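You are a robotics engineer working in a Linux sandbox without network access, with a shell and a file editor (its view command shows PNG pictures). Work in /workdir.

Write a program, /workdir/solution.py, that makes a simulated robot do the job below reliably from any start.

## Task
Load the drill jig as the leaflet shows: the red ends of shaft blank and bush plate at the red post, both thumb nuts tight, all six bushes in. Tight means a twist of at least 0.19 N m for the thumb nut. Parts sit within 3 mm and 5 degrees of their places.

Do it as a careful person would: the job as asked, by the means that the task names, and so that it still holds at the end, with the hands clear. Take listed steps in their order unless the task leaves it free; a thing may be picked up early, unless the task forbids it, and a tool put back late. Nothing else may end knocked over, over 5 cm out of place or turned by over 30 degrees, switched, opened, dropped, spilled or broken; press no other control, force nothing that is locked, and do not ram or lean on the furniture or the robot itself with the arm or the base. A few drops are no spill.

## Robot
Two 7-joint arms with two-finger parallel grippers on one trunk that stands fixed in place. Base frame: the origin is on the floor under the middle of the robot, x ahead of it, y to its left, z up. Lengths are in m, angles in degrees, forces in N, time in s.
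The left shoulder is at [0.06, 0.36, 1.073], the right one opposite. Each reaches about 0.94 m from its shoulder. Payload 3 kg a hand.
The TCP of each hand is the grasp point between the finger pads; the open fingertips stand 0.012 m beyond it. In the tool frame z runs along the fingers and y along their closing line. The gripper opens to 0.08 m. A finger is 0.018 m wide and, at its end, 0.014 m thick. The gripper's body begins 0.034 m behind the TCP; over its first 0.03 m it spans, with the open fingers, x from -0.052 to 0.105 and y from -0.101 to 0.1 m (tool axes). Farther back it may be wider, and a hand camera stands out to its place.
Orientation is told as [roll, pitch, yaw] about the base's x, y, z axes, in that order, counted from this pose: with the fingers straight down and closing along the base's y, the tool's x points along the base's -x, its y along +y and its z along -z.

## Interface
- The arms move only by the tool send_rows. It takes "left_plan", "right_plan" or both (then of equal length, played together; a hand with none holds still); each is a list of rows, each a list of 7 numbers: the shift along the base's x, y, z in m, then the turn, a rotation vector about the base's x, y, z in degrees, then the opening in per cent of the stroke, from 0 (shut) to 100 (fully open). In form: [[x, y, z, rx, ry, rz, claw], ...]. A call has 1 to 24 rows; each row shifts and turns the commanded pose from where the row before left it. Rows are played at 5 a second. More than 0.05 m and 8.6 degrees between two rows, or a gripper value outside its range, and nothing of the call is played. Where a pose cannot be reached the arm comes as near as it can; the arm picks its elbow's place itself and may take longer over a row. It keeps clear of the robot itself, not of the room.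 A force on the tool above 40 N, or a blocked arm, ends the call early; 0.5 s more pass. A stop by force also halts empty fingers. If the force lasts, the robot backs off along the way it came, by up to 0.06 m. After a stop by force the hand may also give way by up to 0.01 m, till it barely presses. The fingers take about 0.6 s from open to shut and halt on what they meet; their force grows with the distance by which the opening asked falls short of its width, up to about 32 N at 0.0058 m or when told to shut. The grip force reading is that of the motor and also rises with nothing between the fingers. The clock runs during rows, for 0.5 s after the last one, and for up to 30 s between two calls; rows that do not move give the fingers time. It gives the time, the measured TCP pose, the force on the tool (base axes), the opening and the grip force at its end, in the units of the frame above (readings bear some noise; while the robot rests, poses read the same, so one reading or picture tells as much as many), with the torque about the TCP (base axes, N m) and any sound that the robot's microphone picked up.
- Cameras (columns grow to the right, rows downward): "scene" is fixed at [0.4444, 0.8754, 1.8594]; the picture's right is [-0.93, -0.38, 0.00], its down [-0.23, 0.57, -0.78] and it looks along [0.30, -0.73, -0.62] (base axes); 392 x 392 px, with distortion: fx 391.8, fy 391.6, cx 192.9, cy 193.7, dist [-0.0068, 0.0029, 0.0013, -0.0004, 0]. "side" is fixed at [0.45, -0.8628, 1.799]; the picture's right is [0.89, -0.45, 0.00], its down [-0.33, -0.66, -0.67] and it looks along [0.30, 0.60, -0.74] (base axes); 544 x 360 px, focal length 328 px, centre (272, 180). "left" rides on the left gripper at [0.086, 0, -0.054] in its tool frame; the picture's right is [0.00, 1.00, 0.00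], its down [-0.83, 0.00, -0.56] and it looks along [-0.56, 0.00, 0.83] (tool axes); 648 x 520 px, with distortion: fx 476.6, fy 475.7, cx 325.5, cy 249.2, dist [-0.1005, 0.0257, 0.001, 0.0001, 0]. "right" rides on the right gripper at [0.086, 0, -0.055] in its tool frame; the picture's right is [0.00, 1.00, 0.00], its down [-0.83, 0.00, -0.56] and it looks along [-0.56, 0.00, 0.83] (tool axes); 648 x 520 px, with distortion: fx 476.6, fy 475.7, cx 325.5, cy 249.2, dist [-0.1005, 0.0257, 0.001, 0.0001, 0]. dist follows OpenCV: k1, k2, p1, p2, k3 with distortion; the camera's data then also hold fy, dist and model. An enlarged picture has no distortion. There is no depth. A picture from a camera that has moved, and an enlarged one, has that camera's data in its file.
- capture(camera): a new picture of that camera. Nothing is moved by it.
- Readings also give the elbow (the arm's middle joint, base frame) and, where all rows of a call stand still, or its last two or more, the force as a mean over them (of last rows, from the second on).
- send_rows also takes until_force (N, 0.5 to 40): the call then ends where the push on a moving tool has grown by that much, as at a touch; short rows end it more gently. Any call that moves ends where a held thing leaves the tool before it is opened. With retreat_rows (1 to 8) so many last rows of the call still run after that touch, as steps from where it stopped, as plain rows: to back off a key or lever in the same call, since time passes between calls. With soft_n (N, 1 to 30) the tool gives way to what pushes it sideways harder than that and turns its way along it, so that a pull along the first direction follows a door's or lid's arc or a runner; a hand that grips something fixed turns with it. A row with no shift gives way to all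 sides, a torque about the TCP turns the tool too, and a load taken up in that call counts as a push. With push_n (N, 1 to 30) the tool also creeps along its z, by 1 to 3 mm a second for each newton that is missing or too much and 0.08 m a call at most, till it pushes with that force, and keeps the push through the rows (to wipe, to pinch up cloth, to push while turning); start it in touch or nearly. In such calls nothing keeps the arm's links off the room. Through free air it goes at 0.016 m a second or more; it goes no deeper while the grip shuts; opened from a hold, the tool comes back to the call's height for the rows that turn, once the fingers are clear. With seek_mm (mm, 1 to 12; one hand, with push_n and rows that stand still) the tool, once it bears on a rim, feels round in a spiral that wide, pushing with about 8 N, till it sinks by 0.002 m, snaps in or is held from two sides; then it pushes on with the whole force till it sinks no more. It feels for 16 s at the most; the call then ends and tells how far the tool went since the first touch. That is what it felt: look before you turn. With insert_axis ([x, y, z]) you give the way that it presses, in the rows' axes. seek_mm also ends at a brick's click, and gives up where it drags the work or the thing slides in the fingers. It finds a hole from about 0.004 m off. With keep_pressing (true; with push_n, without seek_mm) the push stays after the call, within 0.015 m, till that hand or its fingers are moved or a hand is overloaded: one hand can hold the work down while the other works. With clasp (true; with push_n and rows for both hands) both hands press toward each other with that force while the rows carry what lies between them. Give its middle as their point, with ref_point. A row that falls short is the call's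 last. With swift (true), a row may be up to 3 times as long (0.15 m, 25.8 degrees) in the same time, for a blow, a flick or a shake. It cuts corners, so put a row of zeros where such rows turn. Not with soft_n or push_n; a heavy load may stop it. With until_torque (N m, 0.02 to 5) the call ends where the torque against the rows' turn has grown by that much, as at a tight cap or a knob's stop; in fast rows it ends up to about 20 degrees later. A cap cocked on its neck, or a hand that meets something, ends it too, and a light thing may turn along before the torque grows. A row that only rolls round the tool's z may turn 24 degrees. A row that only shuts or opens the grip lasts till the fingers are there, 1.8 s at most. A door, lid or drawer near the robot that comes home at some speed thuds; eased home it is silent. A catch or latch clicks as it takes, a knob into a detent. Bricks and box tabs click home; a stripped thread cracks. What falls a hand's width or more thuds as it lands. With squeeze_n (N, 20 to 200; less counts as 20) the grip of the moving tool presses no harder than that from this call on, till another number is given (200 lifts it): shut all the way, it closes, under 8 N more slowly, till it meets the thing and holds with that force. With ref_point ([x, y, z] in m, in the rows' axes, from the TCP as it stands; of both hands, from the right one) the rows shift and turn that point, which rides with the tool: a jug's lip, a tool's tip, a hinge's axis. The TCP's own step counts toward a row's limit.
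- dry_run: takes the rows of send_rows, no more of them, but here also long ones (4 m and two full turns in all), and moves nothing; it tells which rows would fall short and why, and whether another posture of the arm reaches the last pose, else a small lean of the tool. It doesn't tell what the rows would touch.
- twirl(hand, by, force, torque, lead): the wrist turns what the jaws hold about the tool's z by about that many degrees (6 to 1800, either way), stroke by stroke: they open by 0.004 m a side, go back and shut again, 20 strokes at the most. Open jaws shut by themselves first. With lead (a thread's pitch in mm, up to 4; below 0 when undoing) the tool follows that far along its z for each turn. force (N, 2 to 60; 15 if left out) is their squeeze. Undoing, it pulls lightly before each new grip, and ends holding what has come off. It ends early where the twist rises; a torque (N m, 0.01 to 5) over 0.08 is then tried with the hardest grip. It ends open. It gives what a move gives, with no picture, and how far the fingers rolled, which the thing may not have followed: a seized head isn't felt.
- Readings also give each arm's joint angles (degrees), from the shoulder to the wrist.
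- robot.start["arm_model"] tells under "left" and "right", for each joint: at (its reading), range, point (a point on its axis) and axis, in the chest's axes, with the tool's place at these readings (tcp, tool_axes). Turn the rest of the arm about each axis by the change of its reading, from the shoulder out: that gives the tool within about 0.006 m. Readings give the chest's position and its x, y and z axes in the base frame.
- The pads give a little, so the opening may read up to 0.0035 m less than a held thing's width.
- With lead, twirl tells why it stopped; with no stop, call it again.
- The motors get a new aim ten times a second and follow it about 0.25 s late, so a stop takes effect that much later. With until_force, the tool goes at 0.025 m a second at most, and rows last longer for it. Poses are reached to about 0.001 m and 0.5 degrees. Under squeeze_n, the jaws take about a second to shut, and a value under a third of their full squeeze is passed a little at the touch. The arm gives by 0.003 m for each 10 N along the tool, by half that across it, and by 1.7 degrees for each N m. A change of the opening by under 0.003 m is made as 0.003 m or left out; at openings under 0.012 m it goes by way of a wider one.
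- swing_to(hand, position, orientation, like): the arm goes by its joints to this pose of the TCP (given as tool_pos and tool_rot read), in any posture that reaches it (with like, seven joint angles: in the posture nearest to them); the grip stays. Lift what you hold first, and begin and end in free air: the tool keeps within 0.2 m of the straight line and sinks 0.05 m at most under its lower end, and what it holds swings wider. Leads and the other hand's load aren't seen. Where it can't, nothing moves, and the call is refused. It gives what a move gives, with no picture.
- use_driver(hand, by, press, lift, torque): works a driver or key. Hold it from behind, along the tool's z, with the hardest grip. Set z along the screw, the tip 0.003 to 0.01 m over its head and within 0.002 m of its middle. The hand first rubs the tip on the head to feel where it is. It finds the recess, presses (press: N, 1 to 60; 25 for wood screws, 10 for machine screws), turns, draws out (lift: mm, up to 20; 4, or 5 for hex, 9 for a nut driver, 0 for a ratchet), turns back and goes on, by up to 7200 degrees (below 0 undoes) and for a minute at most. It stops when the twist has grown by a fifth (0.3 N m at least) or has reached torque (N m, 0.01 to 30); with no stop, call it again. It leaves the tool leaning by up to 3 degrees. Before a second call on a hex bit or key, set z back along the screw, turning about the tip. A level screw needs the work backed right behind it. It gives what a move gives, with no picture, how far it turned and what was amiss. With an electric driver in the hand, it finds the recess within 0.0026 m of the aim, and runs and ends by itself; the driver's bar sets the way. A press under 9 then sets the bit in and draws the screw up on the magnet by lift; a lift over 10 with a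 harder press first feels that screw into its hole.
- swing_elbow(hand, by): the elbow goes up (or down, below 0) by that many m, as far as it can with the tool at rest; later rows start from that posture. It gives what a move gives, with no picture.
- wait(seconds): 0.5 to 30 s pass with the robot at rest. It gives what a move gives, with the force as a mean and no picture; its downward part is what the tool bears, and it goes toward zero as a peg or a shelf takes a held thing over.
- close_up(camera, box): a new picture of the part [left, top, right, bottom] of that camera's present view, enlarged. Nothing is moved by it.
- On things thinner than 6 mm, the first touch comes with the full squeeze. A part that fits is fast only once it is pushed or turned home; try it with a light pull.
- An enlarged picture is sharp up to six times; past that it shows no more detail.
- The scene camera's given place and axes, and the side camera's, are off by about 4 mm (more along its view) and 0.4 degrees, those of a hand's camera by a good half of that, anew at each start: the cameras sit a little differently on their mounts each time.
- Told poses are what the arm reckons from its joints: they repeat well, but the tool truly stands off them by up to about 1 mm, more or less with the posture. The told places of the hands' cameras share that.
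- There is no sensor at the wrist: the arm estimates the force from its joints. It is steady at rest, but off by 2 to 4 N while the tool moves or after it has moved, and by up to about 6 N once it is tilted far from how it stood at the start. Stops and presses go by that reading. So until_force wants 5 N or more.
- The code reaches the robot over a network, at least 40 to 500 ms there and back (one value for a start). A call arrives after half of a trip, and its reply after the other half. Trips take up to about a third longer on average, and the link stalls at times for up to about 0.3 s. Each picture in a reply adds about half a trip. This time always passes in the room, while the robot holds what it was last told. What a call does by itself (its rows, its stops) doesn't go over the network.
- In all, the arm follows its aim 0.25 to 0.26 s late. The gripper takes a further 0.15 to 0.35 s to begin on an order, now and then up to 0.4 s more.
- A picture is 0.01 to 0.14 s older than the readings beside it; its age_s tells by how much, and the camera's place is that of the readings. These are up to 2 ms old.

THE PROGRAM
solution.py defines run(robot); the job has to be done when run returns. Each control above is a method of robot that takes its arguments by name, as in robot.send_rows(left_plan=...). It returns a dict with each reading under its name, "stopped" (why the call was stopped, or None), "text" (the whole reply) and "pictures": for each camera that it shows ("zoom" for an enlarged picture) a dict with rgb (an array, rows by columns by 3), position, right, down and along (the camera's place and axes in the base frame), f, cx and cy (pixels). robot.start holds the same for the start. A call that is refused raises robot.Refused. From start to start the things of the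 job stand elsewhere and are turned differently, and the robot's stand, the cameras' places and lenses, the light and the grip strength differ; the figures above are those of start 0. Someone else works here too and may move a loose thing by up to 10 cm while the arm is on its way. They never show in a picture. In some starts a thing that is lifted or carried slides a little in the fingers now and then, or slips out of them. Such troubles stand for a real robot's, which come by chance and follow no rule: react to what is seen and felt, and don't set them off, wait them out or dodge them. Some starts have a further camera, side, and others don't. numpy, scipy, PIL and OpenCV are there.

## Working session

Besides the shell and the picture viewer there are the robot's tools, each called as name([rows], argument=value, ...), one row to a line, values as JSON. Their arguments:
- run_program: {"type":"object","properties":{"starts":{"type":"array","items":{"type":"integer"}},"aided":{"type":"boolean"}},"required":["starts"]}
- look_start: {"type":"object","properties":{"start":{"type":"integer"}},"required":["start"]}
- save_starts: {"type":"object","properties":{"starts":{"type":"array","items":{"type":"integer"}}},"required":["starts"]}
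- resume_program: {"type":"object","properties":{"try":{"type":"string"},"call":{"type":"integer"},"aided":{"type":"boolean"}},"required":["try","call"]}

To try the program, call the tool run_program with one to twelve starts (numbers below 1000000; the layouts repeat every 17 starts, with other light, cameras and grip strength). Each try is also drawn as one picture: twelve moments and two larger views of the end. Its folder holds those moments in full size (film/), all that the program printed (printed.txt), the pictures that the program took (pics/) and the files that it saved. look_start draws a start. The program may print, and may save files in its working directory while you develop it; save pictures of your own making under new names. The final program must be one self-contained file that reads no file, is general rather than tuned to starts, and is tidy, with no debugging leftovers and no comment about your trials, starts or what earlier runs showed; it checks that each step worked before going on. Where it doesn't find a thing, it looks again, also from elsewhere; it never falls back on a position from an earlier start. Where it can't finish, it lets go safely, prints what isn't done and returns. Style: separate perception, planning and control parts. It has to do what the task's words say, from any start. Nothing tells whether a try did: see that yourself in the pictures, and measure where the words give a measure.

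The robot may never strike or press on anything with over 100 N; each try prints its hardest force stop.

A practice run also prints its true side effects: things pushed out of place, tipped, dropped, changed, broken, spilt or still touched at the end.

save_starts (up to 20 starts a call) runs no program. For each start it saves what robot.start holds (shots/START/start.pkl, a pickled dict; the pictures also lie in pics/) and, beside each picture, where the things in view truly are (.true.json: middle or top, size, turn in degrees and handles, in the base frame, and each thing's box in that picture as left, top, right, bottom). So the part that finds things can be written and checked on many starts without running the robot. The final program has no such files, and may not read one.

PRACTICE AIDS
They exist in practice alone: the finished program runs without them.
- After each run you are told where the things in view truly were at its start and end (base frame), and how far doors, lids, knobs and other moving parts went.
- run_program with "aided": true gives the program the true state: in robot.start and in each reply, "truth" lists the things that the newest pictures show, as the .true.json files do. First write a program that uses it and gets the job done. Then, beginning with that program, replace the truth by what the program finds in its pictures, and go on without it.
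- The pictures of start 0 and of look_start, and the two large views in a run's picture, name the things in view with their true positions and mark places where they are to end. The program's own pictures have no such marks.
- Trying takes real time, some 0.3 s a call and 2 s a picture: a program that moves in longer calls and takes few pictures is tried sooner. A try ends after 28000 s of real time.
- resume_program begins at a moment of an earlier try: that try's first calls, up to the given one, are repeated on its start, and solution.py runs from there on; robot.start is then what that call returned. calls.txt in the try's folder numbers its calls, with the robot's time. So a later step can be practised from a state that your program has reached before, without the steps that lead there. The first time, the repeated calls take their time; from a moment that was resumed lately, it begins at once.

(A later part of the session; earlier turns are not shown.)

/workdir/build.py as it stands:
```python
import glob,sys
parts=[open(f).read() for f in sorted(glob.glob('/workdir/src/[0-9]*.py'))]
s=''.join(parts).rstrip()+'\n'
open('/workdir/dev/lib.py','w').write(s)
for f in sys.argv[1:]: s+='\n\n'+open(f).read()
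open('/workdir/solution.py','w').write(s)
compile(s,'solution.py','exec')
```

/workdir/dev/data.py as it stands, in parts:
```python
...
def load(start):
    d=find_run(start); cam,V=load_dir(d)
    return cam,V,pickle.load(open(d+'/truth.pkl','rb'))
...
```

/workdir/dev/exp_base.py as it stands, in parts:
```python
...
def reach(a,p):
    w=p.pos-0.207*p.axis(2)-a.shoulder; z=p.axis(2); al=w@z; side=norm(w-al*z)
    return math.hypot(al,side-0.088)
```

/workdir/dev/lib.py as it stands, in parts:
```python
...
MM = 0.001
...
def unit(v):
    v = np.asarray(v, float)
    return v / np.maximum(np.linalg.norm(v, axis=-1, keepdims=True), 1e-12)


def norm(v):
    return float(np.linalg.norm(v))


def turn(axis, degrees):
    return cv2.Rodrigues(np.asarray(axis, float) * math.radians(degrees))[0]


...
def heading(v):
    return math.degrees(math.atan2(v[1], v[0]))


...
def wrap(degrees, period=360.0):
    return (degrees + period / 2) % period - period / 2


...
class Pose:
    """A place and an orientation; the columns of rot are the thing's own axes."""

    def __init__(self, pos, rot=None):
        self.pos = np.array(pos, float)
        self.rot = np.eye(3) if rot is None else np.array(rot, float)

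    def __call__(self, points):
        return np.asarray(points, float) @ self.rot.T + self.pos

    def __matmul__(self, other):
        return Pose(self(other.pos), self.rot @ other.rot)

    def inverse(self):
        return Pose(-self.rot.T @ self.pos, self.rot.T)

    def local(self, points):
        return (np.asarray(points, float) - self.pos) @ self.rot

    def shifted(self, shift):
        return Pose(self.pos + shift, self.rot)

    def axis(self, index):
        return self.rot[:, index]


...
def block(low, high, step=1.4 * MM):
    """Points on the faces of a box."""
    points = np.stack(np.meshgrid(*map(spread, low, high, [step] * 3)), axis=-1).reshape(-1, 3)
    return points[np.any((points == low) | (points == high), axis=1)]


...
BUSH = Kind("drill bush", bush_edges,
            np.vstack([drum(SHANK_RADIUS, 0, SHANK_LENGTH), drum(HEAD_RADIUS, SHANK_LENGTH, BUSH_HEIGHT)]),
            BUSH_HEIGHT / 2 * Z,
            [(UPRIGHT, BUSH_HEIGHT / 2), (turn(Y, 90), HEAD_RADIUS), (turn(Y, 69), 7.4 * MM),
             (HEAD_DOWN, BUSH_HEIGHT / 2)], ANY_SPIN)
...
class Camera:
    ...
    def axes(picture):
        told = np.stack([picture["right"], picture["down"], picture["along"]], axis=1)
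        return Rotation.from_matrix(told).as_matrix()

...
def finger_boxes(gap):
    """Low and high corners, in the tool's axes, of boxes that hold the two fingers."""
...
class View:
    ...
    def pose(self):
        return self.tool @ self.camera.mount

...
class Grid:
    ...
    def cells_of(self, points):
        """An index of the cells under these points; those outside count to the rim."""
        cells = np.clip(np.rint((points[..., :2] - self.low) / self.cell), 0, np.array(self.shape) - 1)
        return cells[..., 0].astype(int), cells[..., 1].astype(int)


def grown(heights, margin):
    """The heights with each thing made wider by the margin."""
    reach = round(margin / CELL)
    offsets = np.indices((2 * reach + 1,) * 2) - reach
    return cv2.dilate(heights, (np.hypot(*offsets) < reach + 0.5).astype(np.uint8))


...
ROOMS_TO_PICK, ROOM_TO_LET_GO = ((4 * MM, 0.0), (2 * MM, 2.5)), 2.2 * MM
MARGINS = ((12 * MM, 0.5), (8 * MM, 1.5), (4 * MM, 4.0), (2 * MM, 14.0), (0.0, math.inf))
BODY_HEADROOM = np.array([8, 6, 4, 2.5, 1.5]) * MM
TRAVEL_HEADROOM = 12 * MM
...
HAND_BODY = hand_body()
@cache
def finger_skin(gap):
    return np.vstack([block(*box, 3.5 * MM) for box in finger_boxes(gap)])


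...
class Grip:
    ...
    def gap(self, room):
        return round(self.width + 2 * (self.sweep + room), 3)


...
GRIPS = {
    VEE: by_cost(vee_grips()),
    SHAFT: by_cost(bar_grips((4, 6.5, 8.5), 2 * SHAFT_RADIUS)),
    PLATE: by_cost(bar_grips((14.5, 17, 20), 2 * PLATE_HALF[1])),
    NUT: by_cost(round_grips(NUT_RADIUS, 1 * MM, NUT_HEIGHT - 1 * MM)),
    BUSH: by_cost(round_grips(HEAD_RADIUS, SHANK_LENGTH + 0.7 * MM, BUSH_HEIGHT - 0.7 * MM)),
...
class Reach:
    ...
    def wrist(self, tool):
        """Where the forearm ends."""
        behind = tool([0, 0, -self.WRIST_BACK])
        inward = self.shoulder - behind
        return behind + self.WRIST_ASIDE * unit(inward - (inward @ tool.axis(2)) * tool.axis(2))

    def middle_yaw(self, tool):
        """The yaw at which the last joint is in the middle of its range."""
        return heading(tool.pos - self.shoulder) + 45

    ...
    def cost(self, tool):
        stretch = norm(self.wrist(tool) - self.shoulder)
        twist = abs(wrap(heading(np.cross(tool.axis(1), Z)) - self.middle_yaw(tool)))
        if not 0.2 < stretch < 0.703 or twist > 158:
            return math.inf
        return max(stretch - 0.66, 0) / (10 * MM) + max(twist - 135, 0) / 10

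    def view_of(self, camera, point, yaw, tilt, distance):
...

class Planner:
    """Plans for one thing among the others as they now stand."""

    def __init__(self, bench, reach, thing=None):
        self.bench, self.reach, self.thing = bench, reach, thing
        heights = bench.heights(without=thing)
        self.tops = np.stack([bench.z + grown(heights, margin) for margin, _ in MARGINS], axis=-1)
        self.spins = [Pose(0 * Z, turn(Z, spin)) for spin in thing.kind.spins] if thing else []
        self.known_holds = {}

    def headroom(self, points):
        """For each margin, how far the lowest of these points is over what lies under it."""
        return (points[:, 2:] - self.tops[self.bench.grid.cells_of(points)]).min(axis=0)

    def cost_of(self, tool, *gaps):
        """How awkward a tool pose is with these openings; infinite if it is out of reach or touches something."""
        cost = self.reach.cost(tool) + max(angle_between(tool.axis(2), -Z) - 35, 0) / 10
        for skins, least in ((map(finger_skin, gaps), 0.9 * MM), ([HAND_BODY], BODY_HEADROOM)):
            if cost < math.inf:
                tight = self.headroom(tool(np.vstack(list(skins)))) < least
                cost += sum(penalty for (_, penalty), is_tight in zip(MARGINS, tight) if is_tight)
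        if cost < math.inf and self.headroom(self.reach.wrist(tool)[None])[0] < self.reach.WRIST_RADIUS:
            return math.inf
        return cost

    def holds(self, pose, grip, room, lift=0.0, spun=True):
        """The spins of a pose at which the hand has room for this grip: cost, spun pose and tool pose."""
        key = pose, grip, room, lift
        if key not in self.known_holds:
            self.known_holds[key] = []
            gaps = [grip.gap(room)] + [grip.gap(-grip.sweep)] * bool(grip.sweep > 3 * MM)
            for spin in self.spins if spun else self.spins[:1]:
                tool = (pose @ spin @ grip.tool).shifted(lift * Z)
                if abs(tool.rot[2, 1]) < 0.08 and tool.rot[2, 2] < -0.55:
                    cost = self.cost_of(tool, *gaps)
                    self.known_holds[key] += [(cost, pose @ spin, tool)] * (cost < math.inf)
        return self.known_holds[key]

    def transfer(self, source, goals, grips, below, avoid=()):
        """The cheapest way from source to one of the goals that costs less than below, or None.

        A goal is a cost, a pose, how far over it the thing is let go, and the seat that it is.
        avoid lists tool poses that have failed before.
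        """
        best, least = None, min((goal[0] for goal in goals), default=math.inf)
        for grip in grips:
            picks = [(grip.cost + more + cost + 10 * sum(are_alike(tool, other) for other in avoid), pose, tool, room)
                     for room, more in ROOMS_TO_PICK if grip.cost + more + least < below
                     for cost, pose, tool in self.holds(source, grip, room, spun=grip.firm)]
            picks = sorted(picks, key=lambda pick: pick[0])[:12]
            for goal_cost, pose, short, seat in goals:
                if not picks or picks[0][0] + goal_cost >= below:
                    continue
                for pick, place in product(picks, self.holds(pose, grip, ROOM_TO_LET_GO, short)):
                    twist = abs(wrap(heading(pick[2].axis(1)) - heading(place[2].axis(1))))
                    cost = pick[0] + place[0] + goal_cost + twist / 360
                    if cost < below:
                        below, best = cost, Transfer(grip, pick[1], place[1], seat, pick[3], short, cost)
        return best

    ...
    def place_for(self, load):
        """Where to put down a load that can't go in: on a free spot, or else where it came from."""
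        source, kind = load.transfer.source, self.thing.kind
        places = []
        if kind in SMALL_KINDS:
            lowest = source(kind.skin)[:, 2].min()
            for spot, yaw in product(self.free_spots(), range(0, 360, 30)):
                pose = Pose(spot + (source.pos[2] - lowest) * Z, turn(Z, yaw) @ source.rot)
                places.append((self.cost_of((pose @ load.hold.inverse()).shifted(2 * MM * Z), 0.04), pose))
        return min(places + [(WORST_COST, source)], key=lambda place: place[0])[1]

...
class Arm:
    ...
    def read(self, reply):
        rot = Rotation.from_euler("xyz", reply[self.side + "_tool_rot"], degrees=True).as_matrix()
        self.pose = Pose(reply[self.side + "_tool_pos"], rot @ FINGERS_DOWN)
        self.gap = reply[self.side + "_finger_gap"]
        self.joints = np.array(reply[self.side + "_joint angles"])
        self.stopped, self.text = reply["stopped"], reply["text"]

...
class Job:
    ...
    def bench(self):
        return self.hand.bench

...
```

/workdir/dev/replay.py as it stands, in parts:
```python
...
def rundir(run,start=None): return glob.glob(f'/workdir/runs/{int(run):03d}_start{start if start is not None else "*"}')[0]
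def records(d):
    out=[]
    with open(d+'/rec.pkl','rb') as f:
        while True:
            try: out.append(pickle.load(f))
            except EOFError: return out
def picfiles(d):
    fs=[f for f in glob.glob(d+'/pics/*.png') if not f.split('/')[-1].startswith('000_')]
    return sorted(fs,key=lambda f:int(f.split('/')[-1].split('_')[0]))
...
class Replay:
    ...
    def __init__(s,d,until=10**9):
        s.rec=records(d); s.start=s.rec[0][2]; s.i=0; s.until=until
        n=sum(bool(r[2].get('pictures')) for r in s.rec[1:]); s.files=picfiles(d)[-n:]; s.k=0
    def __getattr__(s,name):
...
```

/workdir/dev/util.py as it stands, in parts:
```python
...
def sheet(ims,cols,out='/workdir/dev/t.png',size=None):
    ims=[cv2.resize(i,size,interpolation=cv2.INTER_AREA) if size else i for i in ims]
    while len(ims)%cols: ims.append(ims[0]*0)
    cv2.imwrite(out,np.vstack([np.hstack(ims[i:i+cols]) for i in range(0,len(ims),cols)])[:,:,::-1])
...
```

```bash
cd /workdir && cut -c1-210 runs/017_start0/printed.txt | head -90
```

```text
[26 p13 43s] locate_jig [ 622.  -230.2  799.4] [-90.   0.   0.] mount [ 2.  -0.4 -4.6] (6s)
[30 p15 61s] recognise vee block guess [ 630.  -508.2  814.4] -> vee block [ 632.3 -508.4  815.4] up 1.00 s0.90 err [ 0.3 -0.4  0.4] tilt 0 yaw -13.0 
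[34 p17 66s] recognise vee block guess [ 544.  -490.2  814.4] -> vee block [ 543.4 -488.6  815.3] up 1.00 s0.93 err [ 0.4 -0.6  0.3] tilt 0 yaw -9.0 
[34 p17 66s] recognise shaft blank guess [ 474.  -228.2  818.4] -> shaft blank [ 474.1 -230.2  819.3] up 1.00 s0.63 err [ 0.1 -0.2  0.3] tilt 0 yaw 90.0 
[34 p17 66s] recognise bush plate guess [ 540.  -266.2  805.4] -> bush plate [ 540.8 -266.8  806. ] up 1.00 s0.70 err [-0.2 -0.8  0. ] tilt 0 yaw -85.0 
[38 p19 86s] recognise thumb nut guess [ 468.  -472.2  806.4] -> thumb nut [ 467.1 -471.1  807.7] up 1.00 s0.86 err [ 0.1 -0.1  0.7] tilt 0 yaw -99.0 
[42 p21 93s] recognise thumb nut guess [446.  -14.2 806.4] -> thumb nut [443.9 -14.  807.4] up 1.00 s0.77 err [-0.1 -0.   0.4] tilt 0 yaw 17.0 
[47 p23 100s] recognise drill bush guess [608.   91.8 809.4] -> drill bush [609.3  91.  809.5] up 1.00 s0.92 err [ 0.3  0.  -0.5] tilt 0 yaw 49.0 
[51 p25 106s] recognise drill bush guess [534.    9.8 814.4] -> drill bush [534.5  10.1 814.9] up 1.00 s0.86 err [ 0.5  0.1 -0.1] tilt 0 yaw -90.0 
[55 p27 114s] recognise drill bush guess [662.  -18.2 809.4] -> drill bush [662.8 -18.5 810. ] up 1.00 s0.96 err [ 0.8 -0.5  0. ] tilt 0 yaw 115.0 
[59 p29 118s] recognise drill bush guess [488.  -54.2 809.4] -> drill bush [489.  -53.4 810.4] up 1.00 s0.89 err [0.  0.6 0.4] tilt 0 yaw 127.0 
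[63 p31 126s] recognise drill bush guess [ 696.  -102.2  809.4] -> drill bush [ 697.4 -103.4  809.5] up 1.00 s0.96 err [ 0.4 -0.4 -0.5] tilt 0 yaw 103.0 
[67 p33 131s] recognise drill bush guess [570.  -26.2 814.4] -> drill bush [570.3 -25.9 815.1] up 1.00 s0.88 err [0.3 0.1 0.1] tilt 0 yaw -90.0 
[67 p33 131s] next_move vee block [ 632.3 -508.4  815.4] up 1.00 s0.90 err [ 0.3 -0.4  0.4] tilt 0 yaw -13.0 :: c0.3 g0.1 sw0 firm 1 seat 54 room4 sh0 pick [-13.   0.] place [90.  0.] tool [ 0. 26.] 
[76 p35 147s] take gap 35.7 hold [-0.2 -0.  26.6] [-180.    -0.2  180. ] joints [-21.2  25.3   6.7 118.6  -5.1  36.2   2. ] 
[79 p36 154s] fit_held vee block moved [-0.1  0.3  0.3] [-0.1 -0.5  0.1] err [ 0.2  0.1 -0.7] tilt 0 yaw 90.0 
[79 p36 154s] correction [-0.2 -0.3  0.1] yaw 0.01 
[81 p36 158s] insert off goal [0.5 0.5 0.3] F [-0.3 -2.2  3.6] 
[84 p37 163s] is_seated True err [-0.1 -0.2 -0.4] tilt 0 yaw 90.0 
[84 p37 163s] next_move vee block [ 543.4 -488.6  815.3] up 1.00 s0.93 err [ 0.4 -0.6  0.3] tilt 0 yaw -9.0 :: c4.7 g4.5 sw0 firm 1 seat -62 room4 sh0 pick [81.  0.] place [-0.  0.] tool [ 0. 32.] 
[95 p39 179s] take gap 30.0 hold [ 0.2  0.  32.9] [-90.    0.  179.9] joints [-36.6  13.8  20.7 137.5  -9.5  29.8 -88.9] 
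[98 p40 186s] fit_held vee block moved [-0.1  0.3  0.1] [ 0.2 -0.4 -0. ] err [-0.  -0.2 -0.1] tilt 0 yaw -90.0 
[98 p40 186s] correction [-0.3  0.2  0.5] yaw 0.01 
[104 p40 194s] insert off goal [0.3 0.3 0.2] F [-0.8 -1.3  0.8] 
[107 p41 198s] is_seated True err [-0.3 -0.3 -0.1] tilt 0 yaw -90.0 
[107 p41 198s] next_move shaft blank [ 474.1 -230.2  819.3] up 1.00 s0.63 err [ 0.1 -0.2  0.3] tilt 0 yaw 90.0 :: c7.8 g4.0 sw0 firm 1 seat 0 room4 sh0 pick [90.  0.] place [-90.   0.] tool [0.  8.5] 
[118 p43 215s] take gap 9.1 hold [0.4 0.  8.4] [-180.    -0.2 -180. ] joints [-19.    6.6  35.1 150.   -8.7  24.6 -66.4] 
[121 p44 224s] fit_held shaft blank moved [0.1 0.2 0.8] [-0.   1.4  0.2] err [-0.  -1.2 -1.2] tilt 1 yaw -90.0 
[121 p44 224s] correction [-0. -0.  0.] yaw -0.00 
[126 p44 231s] insert off goal [ 0.5  0.  -0.2] F [ 0.9 -1.4  0.5] 
[129 p45 235s] is_seated True err [ 0.  -1.2 -0.4] tilt 1 yaw -90.0 
[129 p45 235s] next_move bush plate [ 540.8 -266.8  806. ] up 1.00 s0.70 err [-0.2 -0.8  0. ] tilt 0 yaw -85.0 :: c1.0 g0.0 sw0 firm 1 seat 0 room4 sh0 pick [95.  0.] place [90.  0.] tool [ 0.  14.5] 
[141 p47 256s] take gap 31.9 hold [ 0.4 -0.  15.1] [   0.    -0.1 -180. ] joints [-34.1  19.7  42.1 138.3 -27.2  29.9 -64.7] 
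[143 p48 259s] fit_held bush plate moved [-0.5  0.3  0.3] [-0.  -0.1  0.2] err [-0.5  0.5  0.3] tilt 0 yaw -90.0 
[143 p48 259s] correction [0. 0. 0.] yaw 0.00 
[145 p48 264s] send_rows {'until_force': 12} stopped in row 16 (right hand): the force on the tool changed by as much as was asked; the commanded pose now lies on the row's line, as far along as the tool got z 
[146 p48 268s] send_rows {'push_n': 15, 'seek_mm': 4, 'insert_axis': [0, 0, -1]} the right tool went since the first touch: [-0.0004, -0.0007, -0.0062] | stopped in row 3 (right hand): it sank and bears again, 
[146 p48 268s] insert off goal [-0.5 -0.2  0.9] F [-0.5  0.8 -2.5] 
[149 p49 272s] is_seated True err [ 0.  -0.2 -0.6] tilt 0 yaw -90.0 
[150 p49 273s] next_move thumb nut [ 467.1 -471.1  807.7] up 1.00 s0.86 err [ 0.1 -0.1  0.7] tilt 0 yaw -99.0 :: c0.5 g0.0 sw0 firm 1 seat 134 room4 sh8 pick [40.  0.] place [40.  0.] tool [ 0.  13.5] 
[161 p51 290s] take gap 24.7 hold [ 0.5  0.  14. ] [-180.    0. -180.] joints [-38.4   6.5  21.7 152.2  -6.4  21.9 -50.9] 
[163 p52 294s] fit_held thumb nut moved [ 0.2  0.3 -0.2] [ 0.  -0.5  0. ] err [-0.6 -0.7  1.3] tilt 0 yaw -99.0 
[163 p52 294s] correction [-0.1  0.2  0.9] yaw 0.03 
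[169 p52 302s] send_rows {'until_force': 8} stopped in row 7 (right hand): the force on the tool changed by as much as was asked; the commanded pose now lies on the row's line, as far along as the tool got z 87
[169 p52 302s] insert off goal [-0.9 -0.6  8.5] F [-0.1 -1.1 -0.5] 
[170 p52 367s] twirl {'hand': 'right', 'by': 1500, 'force': 40, 'torque': 0.3, 'lead': 1.25} fingers rolled: 1040.0 | strokes: 7 z 873.6
[175 p52 435s] twirl {'hand': 'right', 'by': 1500, 'force': 40, 'torque': 0.3, 'lead': 1.25} fingers rolled: 940.0 | strokes: 6 z 870.4
[180 p52 474s] twirl {'hand': 'right', 'by': 1500, 'force': 40, 'torque': 0.3, 'lead': 1.25} fingers rolled: 208.0 | strokes: 4 | stopped: the twist at the wrist rose to the torque asked for z 869.4
[184 p52 483s] twist (-100, 5) {} -> -99 gap 24.7 
[192 p52 496s] send_rows {'until_torque': 0.25} stopped in row 4 (right hand): the torque grew by the amount asked; the commanded pose is now the measured one z 869.6
[192 p52 496s] twist (-24, 2) {'until_torque': 0.25} -> -6 gap 24.7 
[200 p52 506s] send_rows {'until_torque': 0.25} stopped in row 4 (right hand): the torque grew by the amount asked; the commanded pose is now the measured one z 869.3
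[200 p52 506s] twist (-24, 2) {'until_torque': 0.25} -> -7 gap 24.7 
[201 p52 508s] prove_tight True 
[204 p53 511s] is_seated True err [-0.1 -0.   0.4] tilt 0 yaw -126.0 
[204 p53 511s] next_move thumb nut [443.9 -14.  807.4] up 1.00 s0.77 err [-0.1 -0.   0.4] tilt 0 yaw 17.0 :: c0.5 g0.0 sw0 firm 1 seat -134 room4 sh8 pick [100.   0.] place [100.   0.] tool [ 0.  13.5] 
[215 p55 528s] take gap 25.1 hold [-0.1  0.  13.7] [ 180.     0.1 -180. ] joints [ 28.8  17.8  12.5 134.   -7.7  29.1 -52.7] 
[217 p56 533s] fit_held thumb nut moved [ 0.7  0.3 -0.2] [ 0.  -0.7  0. ] err [ 0.5 -0.9  1. ] tilt 0 yaw 16.0 
[217 p56 533s] correction [-0.  -0.3  0.2] yaw -0.01 
[223 p56 541s] send_rows {'until_force': 8} stopped in row 7 (right hand): the force on the tool changed by as much as was asked; the commanded pose now lies on the row's line, as far along as the tool got z 87
[223 p56 541s] insert off goal [-0.2 -0.4  9.1] F [-1.8  0.5 -0.3] 
[224 p56 607s] twirl {'hand': 'right', 'by': 1500, 'force': 40, 'torque': 0.3, 'lead': 1.25} fingers rolled: 1110.0 | strokes: 7 z 873.8
[229 p56 674s] twirl {'hand': 'right', 'by': 1500, 'force': 40, 'torque': 0.3, 'lead': 1.25} fingers rolled: 900.0 | strokes: 6 z 871.4
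[231 p56 701s] twirl {'hand': 'right', 'by': 1500, 'force': 40, 'torque': 0.3, 'lead': 1.25} fingers rolled: 135.0 | strokes: 3 | stopped: the twist at the wrist rose to the torque asked for z 871.0
[235 p56 713s] twist (-100, 5) {} -> -100 gap 25.1 
[243 p56 726s] send_rows {'until_torque': 0.25} stopped in row 3 (right hand): the torque grew by the amount asked; the commanded pose is now the measured one z 871.4
[243 p56 726s] twist (-24, 2) {'until_torque': 0.25} -> -2 gap 24.7 
[251 p56 735s] send_rows {'until_torque': 0.25} stopped in row 3 (right hand): the torque grew by the amount asked; the commanded pose is now the measured one z 871.3
[251 p56 735s] twist (-24, 2) {'until_torque': 0.25} -> -2 gap 24.7 
[252 p56 737s] prove_tight True 
[255 p57 740s] is_seated False err [ 0.1 -0.5 -0.4] tilt 0 yaw -7.0 
[259 p59 747s] is_seated True err [ 0.1 -0.5 -0.4] tilt 0 yaw -7.0 
[259 p59 747s] next_move drill bush [570.3 -25.9 815.1] up 1.00 s0.88 err [0.3 0.1 0.1] tilt 0 yaw -90.0 :: c0.2 g0.2 sw0 firm 1 seat -75 room4 sh0 pick [80.  0.] place [80.  0.] tool [ 0. 23.] 
[270 p61 765s] take gap 14.8 hold [-0.4 -0.  22.9] [180.   -0.3 180. ] joints [ 30.2  27.3   3.1 114.8  -2.3  37.5 -45.4] 
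[272 p62 768s] fit_held drill bush moved [ 0.3  0.2 -0.8] [-0.1 -1.3 -0. ] err [-0.  -1.1  0.3] tilt 0 yaw -90.0 
[272 p62 768s] correction [-0.1 -0.   0.6] yaw -0.02 
[278 p62 777s] insert off goal [-0.2 -0.5  0.9] F [-1.9 -3.4  6.3] 
[281 p63 781s] is_seated True err [ 0.  -0.2  0. ] tilt 0 yaw -90.0 
[281 p63 781s] next_move drill bush [534.5  10.1 814.9] up 1.00 s0.86 err [ 0.5  0.1 -0.1] tilt 0 yaw -90.0 :: c0.5 g0.2 sw0 firm 1 seat -21 room4 sh0 pick [40.  0.] place [40.  0.] tool [ 0. 23.] 
[290 p65 795s] take gap 14.8 hold [ 0.9 -0.  23.1] [180.   0. 180.] joints [ 38.9  26.3  -0.9 116.2   0.7  37.5  -2.3] 
[292 p66 800s] fit_held drill bush moved [ 0.4  0.2 -0.4] [-0.  -0.8  0. ] err [-1.2 -0.6  0.5] tilt 0 yaw -90.0 
[292 p66 800s] correction [-0.  -0.1  0.8] yaw -0.05 
[298 p66 808s] send_rows {'until_force': 10} stopped in row 6 (right hand): the force on the tool changed by as much as was asked; the commanded pose now lies on the row's line, as far along as the tool got z 8
[299 p66 812s] send_rows {'push_n': 10, 'seek_mm': 4, 'insert_axis': [0, 0, -1]} the right tool went since the first touch: [-0.0011, -0.0013, -0.01] | stopped in row 3 (right hand): it sank and bears again, or
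[299 p66 812s] insert off goal [-0.5 -0.4  0.8] F [-1.8 -0.1  0. ] 
[302 p67 815s] is_seated True err [ 0.1 -0.3  0.3] tilt 0 yaw -90.0 
[302 p67 815s] next_move drill bush [489.  -53.4 810.4] up 1.00 s0.89 err [0.  0.6 0.4] tilt 0 yaw 127.0 :: c0.8 g0.2 sw0 firm 1 seat -48 room4 sh0 pick [60.  0.] place [90.  0.] tool [ 0. 23.] 
[313 p69 832s] take gap 14.8 hold [ 0.6  0.  23.9] [-180.   -0. -180.] joints [ 33.5  17.2   1.9 132.4  -1.6  30.2 -23.3] 
[315 p70 836s] fit_held drill bush moved [ 0.2  0.1 -0.2] [ 0.1 -1.   0. ] err [ 0.1 -0.6  0.9] tilt 2 yaw 157.0 
[315 p70 836s] correction [0.  0.  0.5] yaw -0.05 
```

```bash
cd /workdir/dev && cat > pp.py <<'E'
import sys,cv2,numpy as np
from replay import *
from util import sheet
d=rundir(sys.argv[1],sys.argv[2]); fs=picfiles(d)
n=sum(bool(r[2].get('pictures')) for r in records(d)[1:]); fs=fs[-n:]
ims=[]
for k in sys.argv[3:]:
    im=cv2.imread(fs[int(k)-1])[:,:,::-1].copy(); im=cv2.resize(im,(648,520)); cv2.putText(im,k,(5,25),0,0.8,(255,255,0),2); ims.append(im)
c=2 if len(ims)<=4 else 3 if len(ims)<=9 else 4
sheet(ims,c,size={2:(648,520),3:(486,390),4:(388,312)}[c])
E
python3 pp.py 17 6 54 55 56 57
```

```text
(no output)
```

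View /workdir/dev/t.png

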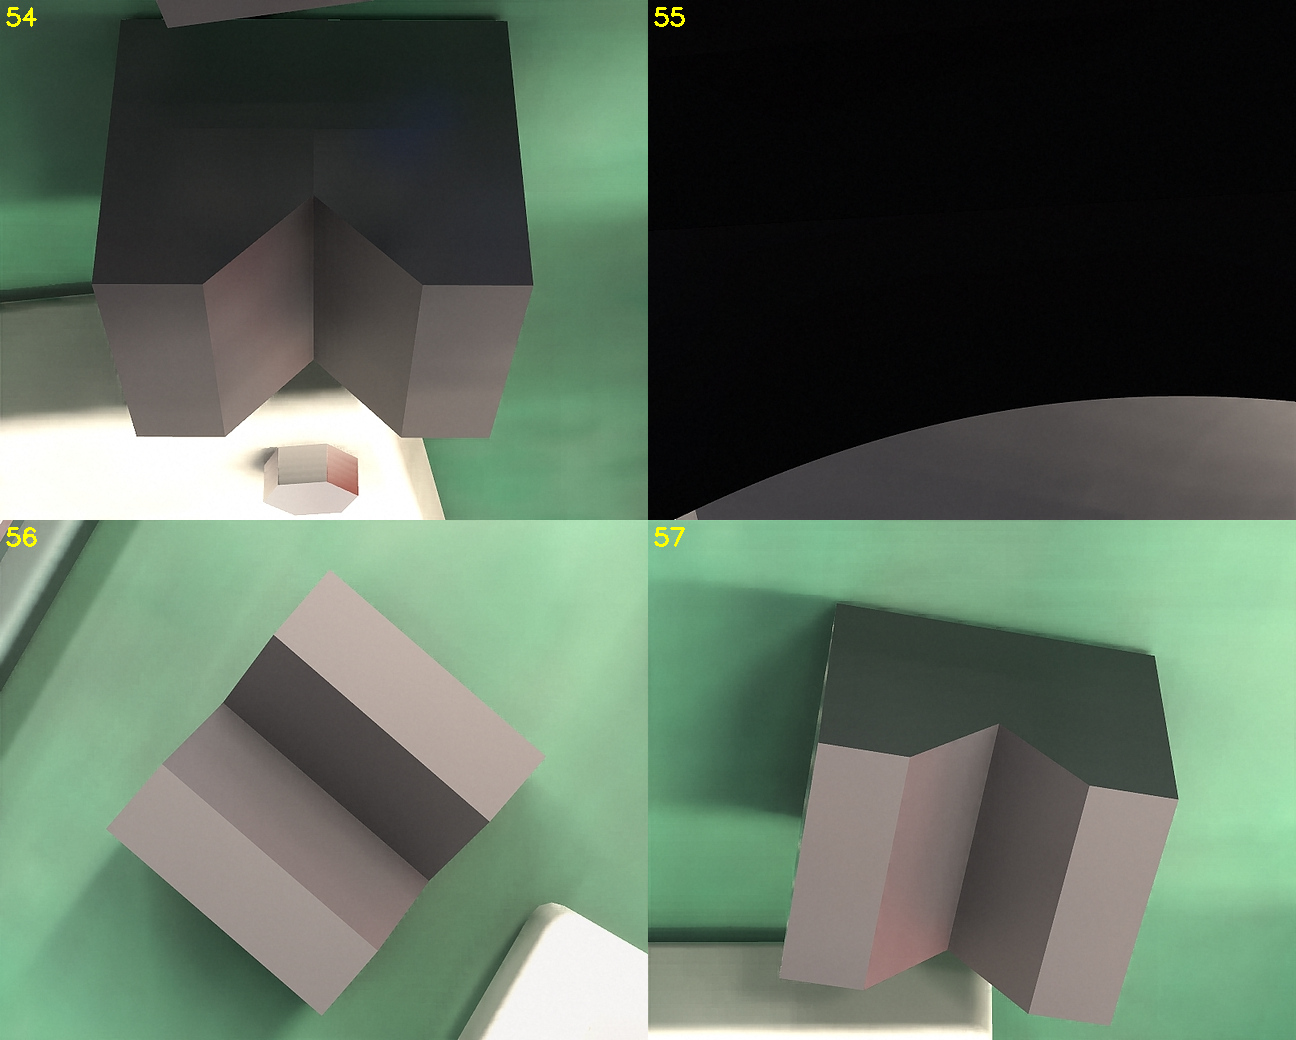

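```bash
cd /workdir/dev && cat > q.py <<'E'
from replay import *
np.set_printoptions(precision=1,suppress=True)
rec=records(rundir(17,6)); k=0
for i,(n,kw,d) in enumerate(rec):
    if i and d.get('pictures'):
        k+=1
        if 54<=k<=55:
            p=list(d['pictures'].values())[0]; print(i,k,np.array(p['position'])*1000,p['along'],kw)
    elif 53<=k<=55 and 'right_tool_pos' in d: print(i,n,np.array(d['right_tool_pos'])*1000,d['right_tool_rot'],d['right_contact_force'],d['right_finger_gap'],d['stopped'])
E
python3 q.py; grep next_move ../runs/017_start6/printed.txt | cut -c1-250
```

```text
148 send_rows [ 688.7 -300.7  875.4] [0.0, -25.1, -10.5] [0.7, 0.8, 0.2] 0.0438 None
149 54 [ 588.6 -282.6  889. ] [ 0.8 -0.2 -0.5] {'camera': 'right', 'box': [206, 138, 447, 332]}
150 send_rows [ 688.1 -301.2  851.1] [0.0, -25.1, -10.5] [-1.7, 0.4, 1.4] 0.0438 None
151 send_rows [ 688.9 -300.4  851. ] [0.0, -25.0, -11.1] [-1.1, 0.8, 1.7] 0.0438 None
152 send_rows [ 689.6 -301.3  851. ] [0.0, -25.0, -10.5] [-0.1, 0.8, 1.7] 0.0438 None
153 send_rows [ 689.5 -301.3  850.9] [0.0, -25.0, -10.5] [-0.1, 0.8, 1.8] 0.0438 None
154 send_rows [ 688.9 -300.4  851.1] [0.0, -25.0, -11.0] [0.4, 2.2, 0.9] 0.0438 None
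155 send_rows [ 689.  -300.   831.6] [0.0, -25.0, -11.0] [-0.4, 2.0, 1.0] 0.0438 None
156 55 [ 588.9 -280.8  845.3] [ 0.8 -0.2 -0.5] {'camera': 'right', 'box': [149, 237, 501, 520]}
157 send_rows [ 688.8 -300.4  856.1] [0.0, -25.0, -11.0] [0.1, 0.8, -1.1] 0.0438 None
158 send_rows [ 715.6 -337.4  930.3] [-0.4, 33.9, -60.3] [1.4, 1.2, -0.8] 0.0438 None
[67 p33 134s] next_move vee block [ 648.  -430.1  815.3] up 1.00 s0.97 err [-0.  -0.1  0.3] tilt 0 yaw -8.0 :: c1.5 g0.8 sw0 firm 1 seat 54 room4 sh0 pick [172.   0.] place [90.  0.] tool [ 0. 29.] 
[91 p37 175s] next_move vee block [ 696.7 -302.5  815.2] up 1.00 s0.81 err [ 0.7 -0.5  0.2] tilt 0 yaw 169.0 :: c24.9 g10.8 sw0 firm 1 seat -62 room4 sh0 pick [-11. -25.] place [-90. -25.] tool [-7.2 30.4] (30s)
[105 p41 228s] next_move vee block [ 696.8 -302.5  815.5] up 1.00 s0.76 err [ 0.8 -0.5  0.5] tilt 0 yaw 169.0 :: c24.9 g10.8 sw0 firm 1 seat -62 room4 sh0 pick [-11. -25.] place [-90. -25.] tool [-7.2 30.4] (29s)
[119 p45 280s] next_move vee block [ 696.9 -302.5  815.2] up 1.00 s0.90 err [ 0.9 -0.5  0.2] tilt 0 yaw 169.0 :: c19.4 g8.7 sw0 firm 1 seat None room4 sh0 pick [-11. -20.] place [  0. -20.] tool [-9.5 26.4] (31s)
[133 p49 330s] next_move vee block [ 696.8 -302.5  815.6] up 1.00 s0.75 err [ 0.8 -0.5  0.6] tilt 0 yaw 169.0 :: c24.9 g10.8 sw0 firm 1 seat -62 room4 sh0 pick [-11. -25.] place [-90. -25.] tool [-7.2 30.4] (29s)
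[147 p53 381s] next_move vee block [ 696.7 -302.4  815.2] up 1.00 s0.75 err [ 0.7 -0.4  0.2] tilt 0 yaw 169.0 :: c24.9 g10.8 sw0 firm 1 seat -62 room4 sh0 pick [-11. -25.] place [-90. -25.] tool [-7.2 30.4] (33s)
[162 p57 434s] next_move vee block [ 696.8 -302.4  815.1] up 1.00 s0.75 err [ 0.8 -0.4  0.1] tilt 0 yaw 169.0 :: c24.9 g10.8 sw0 firm 1 seat -62 room4 sh0 pick [-11. -25.] place [-90. -25.] tool [-7.2 30.4] (32s)
[175 p61 484s] next_move vee block [ 696.9 -302.5  815.3] up 1.00 s0.75 err [ 0.9 -0.5  0.3] tilt 0 yaw 169.0 :: c24.9 g10.8 sw0 firm 1 seat -62 room4 sh0 pick [-11. -25.] place [-90. -25.] tool [-7.2 30.4] (32s)
[187 p65 533s] next_move vee block [ 696.8 -302.4  815.3] up 1.00 s0.75 err [ 0.8 -0.4  0.3] tilt 0 yaw 169.0 :: c24.9 g10.8 sw0 firm 1 seat -62 room4 sh0 pick [-11. -25.] place [-90. -25.] tool [-7.2 30.4] (32s)
[201 p69 584s] next_move vee block [ 696.5 -302.6  815.7] up 1.00 s1.00 err [ 0.5 -0.6  0.7] tilt 0 yaw 169.0 :: c19.4 g8.7 sw0 firm 1 seat None room4 sh0 pick [-11. -20.] place [  0. -20.] tool [-9.5 26.4] (27s)
[215 p73 632s] next_move vee block [ 696.8 -302.5  815.2] up 1.00 s0.80 err [ 0.8 -0.5  0.2] tilt 0 yaw 169.0 :: c19.4 g8.7 sw0 firm 1 seat None room4 sh0 pick [-11. -20.] place [  0. -20.] tool [-9.5 26.4] (31s)
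```

```bash
cd /workdir && python3 - <<'E'
import re
def sub(f,a,b,n=1):
    s=open(f).read(); assert s.count(a)>=1,(f,a); open(f,'w').write(s.replace(a,b) if n==0 else s.replace(a,b,n))
h='src/00_head.py'
sub(h,'''    return math.degrees(math.atan2(v[1], v[0]))''','''    return np.degrees(np.arctan2(v[..., 1], v[..., 0]))''')
sub(h,'''    """A place and an orientation; the columns of rot are the thing's own axes."""''','''    """A place and an orientation, or a stack of them; the columns of rot are the thing's own axes."""''')
sub(h,'''    def __matmul__(self, other):''','''    def __getitem__(self, index):
        return Pose(self.pos[index], self.rot[index])

    def __matmul__(self, other):''')
sub(h,"return self.rot[:, index]","return self.rot[..., index]")
p='src/50_plan.py'
sub(p,'''        behind = tool([0, 0, -self.WRIST_BACK])
        inward = self.shoulder - behind
        return behind + self.WRIST_ASIDE * unit(inward - (inward @ tool.axis(2)) * tool.axis(2))''','''        along = tool.axis(2)
        behind = tool.pos - self.WRIST_BACK * along
        inward = self.shoulder - behind
        return behind + self.WRIST_ASIDE * unit(inward - (inward * along).sum(axis=-1, keepdims=True) * along)''')
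sub(p,'''        stretch = norm(self.wrist(tool) - self.shoulder)
        twist = abs(wrap(heading(np.cross(tool.axis(1), Z)) - self.middle_yaw(tool)))
        if not 0.2 < stretch < 0.703 or twist > 158:
            return math.inf
        return max(stretch - 0.66, 0) / (10 * MM) + max(twist - 135, 0) / 10
''','''        stretch = np.linalg.norm(self.wrist(tool) - self.shoulder, axis=-1)
        twist = abs(wrap(heading(tool.axis(1)) - 90 - self.middle_yaw(tool)))
        cost = np.maximum(stretch - 0.66, 0) / (10 * MM) + np.maximum(twist - 135, 0) / 10
        return np.where((0.2 < stretch) & (stretch < 0.703) & (twist < 158), cost, math.inf)
''')
s=open(p).read()
a=s.index('class Planner:'); b=s.index('    def transfer(self')
s=s[:a]+'''class Planner:
    """Plans for one thing among the others as they now stand."""

    def __init__(self, bench, reach, thing=None):
        self.bench, self.reach, self.thing = bench, reach, thing
        heights = bench.heights(without=thing)
        self.tops = np.stack([bench.z + grown(heights, margin) for margin in MARGINS], axis=-1)
        self.spins = np.array([turn(Z, spin) for spin in (thing.kind.spins if thing else (0,))])
        self.known_holds = {}

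    def headroom(self, points):
        """For each margin, how far the lowest of these points is over what lies under it."""
        return (points[..., 2:] - self.tops[self.bench.grid.cells_of(points)]).min(axis=-2)

    def costs_of(self, tools, gaps, stride=1):
        """How awkward each of a stack of tool poses is; infinite if it is out of reach or touches something.

        A stride over one tries only some of the hand's points, and so gives a lower bound.
        """
        lean = np.degrees(np.arccos(np.clip(-tools.rot[:, 2, 2], -1, 1)))
        costs = self.reach.cost(tools) + np.maximum(lean - 35, 0) / 10
        for skin, least in ((finger_skin(*gaps), FINGER_HEADROOM), (HAND_BODY, BODY_HEADROOM)):
            points = skin[::stride] @ tools.rot.transpose(0, 2, 1) + tools.pos[:, None]
            costs += np.where(self.headroom(points) < least, MARGIN_COSTS, 0).sum(axis=1)
        wrist_room = self.headroom(self.reach.wrist(tools)[:, None])[:, 0]
        return np.where(wrist_room > self.reach.WRIST_RADIUS, costs, math.inf)

    def holds(self, pose, grip, room, lift=0.0, spun=True):
        """The best spins of a pose at which the hand has room for this grip: cost, spun pose and tool pose."""
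        key = pose, grip, room, lift
        if key not in self.known_holds:
            self.known_holds[key] = list(self.find_holds(pose, grip, room, lift, spun))
        return self.known_holds[key]

    def find_holds(self, pose, grip, room, lift, spun):
        rots = pose.rot @ (self.spins if spun else self.spins[:1])
        ups = rots[:, 2] @ grip.tool.rot
        rots = rots[(abs(ups[:, 1]) < 0.08) & (ups[:, 2] < -0.55)]
        if len(rots):
            tools = Pose(pose.pos + rots @ grip.tool.pos + lift * Z, rots @ grip.tool.rot)
            gaps = [grip.gap(room)] + [grip.gap(-grip.sweep)] * bool(grip.sweep > 3 * MM)
            bounds = self.costs_of(tools, gaps, stride=23)
            best = [index for index in np.argsort(bounds)[:8] if bounds[index] < math.inf]
            for index, cost in zip(best, self.costs_of(tools[best], gaps) if best else ()):
                if cost < math.inf:
                    yield cost, Pose(pose.pos, rots[index]), tools[index]

'''+s[b:]
s=s.replace('''MARGINS = ((12 * MM, 0.5), (8 * MM, 1.5), (4 * MM, 4.0), (2 * MM, 14.0), (0.0, math.inf))
BODY_HEADROOM = np.array([8, 6, 4, 2.5, 1.5]) * MM''','''# Coming closer to something than a margin, and lower over it than the headroom, costs that much.
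MARGINS, MARGIN_COSTS = np.array([12, 8, 4, 2, 0]) * MM, np.array([0.5, 1.5, 4.0, 14.0, math.inf])
FINGER_HEADROOM, BODY_HEADROOM = 0.9 * MM, np.array([8, 6, 4, 2.5, 1.5]) * MM''')
s=s.replace('''def finger_skin(gap):
    return np.vstack([block(*box, 3.5 * MM) for box in finger_boxes(gap)])''','''def finger_skin(*gaps):
    return np.vstack([block(*box, 3.5 * MM) for gap in gaps for box in finger_boxes(gap)])''')
s=s.replace('''                places.append((self.cost_of((pose @ load.hold.inverse()).shifted(2 * MM * Z), 0.04), pose))''','''                tool = (pose @ load.hold.inverse()).shifted(2 * MM * Z)
                places.append((self.costs_of(tool[None], [load.transfer.grip.gap(ROOM_TO_LET_GO)])[0], pose))''')
open(p,'w').write(s)
E
python3 build.py && cd dev && python3 -c "
from lib import *
print({k.name:len(g) for k,g in GRIPS.items()},len(HAND_BODY),len(finger_skin(.02)),len(BUSH.skin))" && timeout 500 python3 -m cProfile -s tottime p2.py 12 17 20 2>&1 | head -40 | cut -c1-200
```

```text
{'vee block': 1728, 'shaft blank': 30, 'bush plate': 30, 'thumb nut': 1184, 'drill bush': 1087} 2334 1076 860
17 drill bush  at [ 75. 127.  11.] up 1.00 c12.3 g6.1 sw2 seat None room4 sh0 pick [178.   2.] place [178.   2.] tool [-7.1 28. ] 16.0s
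17 drill bush  at [-92. 122.  11.] up 1.00 c0.2 g0.2 sw0 seat -75 room4 sh0 pick [0. 0.] place [-0.  0.] tool [ 0. 23.] 0.1s
20 vee block   at [61. 12. 16.] up 1.00 c21.9 g10.7 sw0 seat 54 room2 sh0 pick [ 64. -15.] place [  0. -15.] tool [-0.  30.1] 27.0s
20 drill bush  at [ 24. 246.   7.] up 0.00 c19.9 g7.4 sw2 seat None room4 sh0 pick [15. -2.] place [139.  -2.] tool [-10.8  14.1] 29.5s
20 drill bush  at [-94. 128.   9.] up 0.00 c12.2 g5.5 sw0 seat -75 room4 sh4 pick [120.  38.] place [ 50. -52.] tool [-8.7 21.8] 0.9s
20 drill bush  at [ 30. 175.   8.] up 0.00 NONE 34.3s
         53492949 function calls (53476770 primitive calls) in 113.110 seconds

   Ordered by: internal time

   ncalls  tottime  percall  cumtime  percall filename:lineno(function)
  4171955   16.543    0.000   16.543    0.000 {method 'reduce' of 'numpy.ufunc' objects}
   361539   14.095    0.000   89.085    0.000 lib.py:1069(costs_of)
  1084617   13.909    0.000   46.902    0.000 lib.py:1065(headroom)
  1085007   10.057    0.000   19.742    0.000 lib.py:570(cells_of)
   618299    8.366    0.000  100.686    0.000 lib.py:1089(find_holds)
   361539    6.055    0.000   17.581    0.000 lib.py:1021(cost)
  1495010    6.018    0.000    6.018    0.000 _methods.py:98(_clip)
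   723078    5.437    0.000   13.082    0.000 lib.py:999(wrist)
  1181578    3.475    0.000    5.926    0.000 _linalg.py:2623(norm)
   820006    2.443    0.000    6.833    0.000 lib.py:26(unit)
    48467    1.696    0.000    8.361    0.000 lib.py:932(pinches)
  2183498    1.655    0.000    1.655    0.000 {method 'astype' of 'numpy.ndarray' objects}
  1495010    1.413    0.000    9.118    0.000 fromnumeric.py:2241(clip)
   239003    1.206    0.000    1.206    0.000 {Rodrigues}
  2315648    1.191    0.000    1.191    0.000 {built-in method numpy.array}
   635630    1.173    0.000  101.859    0.000 lib.py:1082(holds)
   742792    1.111    0.000    1.111    0.000 lib.py:43(heading)
  1948764    1.042    0.000    8.255    0.000 fromnumeric.py:51(_wrapfunc)
      277    1.015    0.004  103.137    0.372 lib.py:1102(transfer)
   225000    0.970    0.000    1.498    0.000 lib.py:943(<genexpr>)
   371396    0.937    0.000    0.937    0.000 lib.py:51(wrap)
   361539    0.864    0.000    1.392    0.000 lib.py:1006(middle_yaw)
   607575    0.822    0.000    0.822    0.000 {built-in method builtins.round}
  1446156    0.623    0.000    2.722    0.000 {method 'sum' of 'numpy.ndarray' objects}
  1446546    0.561    0.000    6.479    0.000 {method 'clip' of 'numpy.ndarray' objects}
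  1101114    0.561    0.000    0.561    0.000 {built-in method builtins.abs}
  1159617    0.495    0.000   13.523    0.000 {method 'min' of 'numpy.ndarray' objects}
   155152    0.417    0.000    0.956    0.000 _methods.py:117(_mean)
  1962622    0.389    0.000    0.390    0.000 {built-in method builtins.getattr}
```

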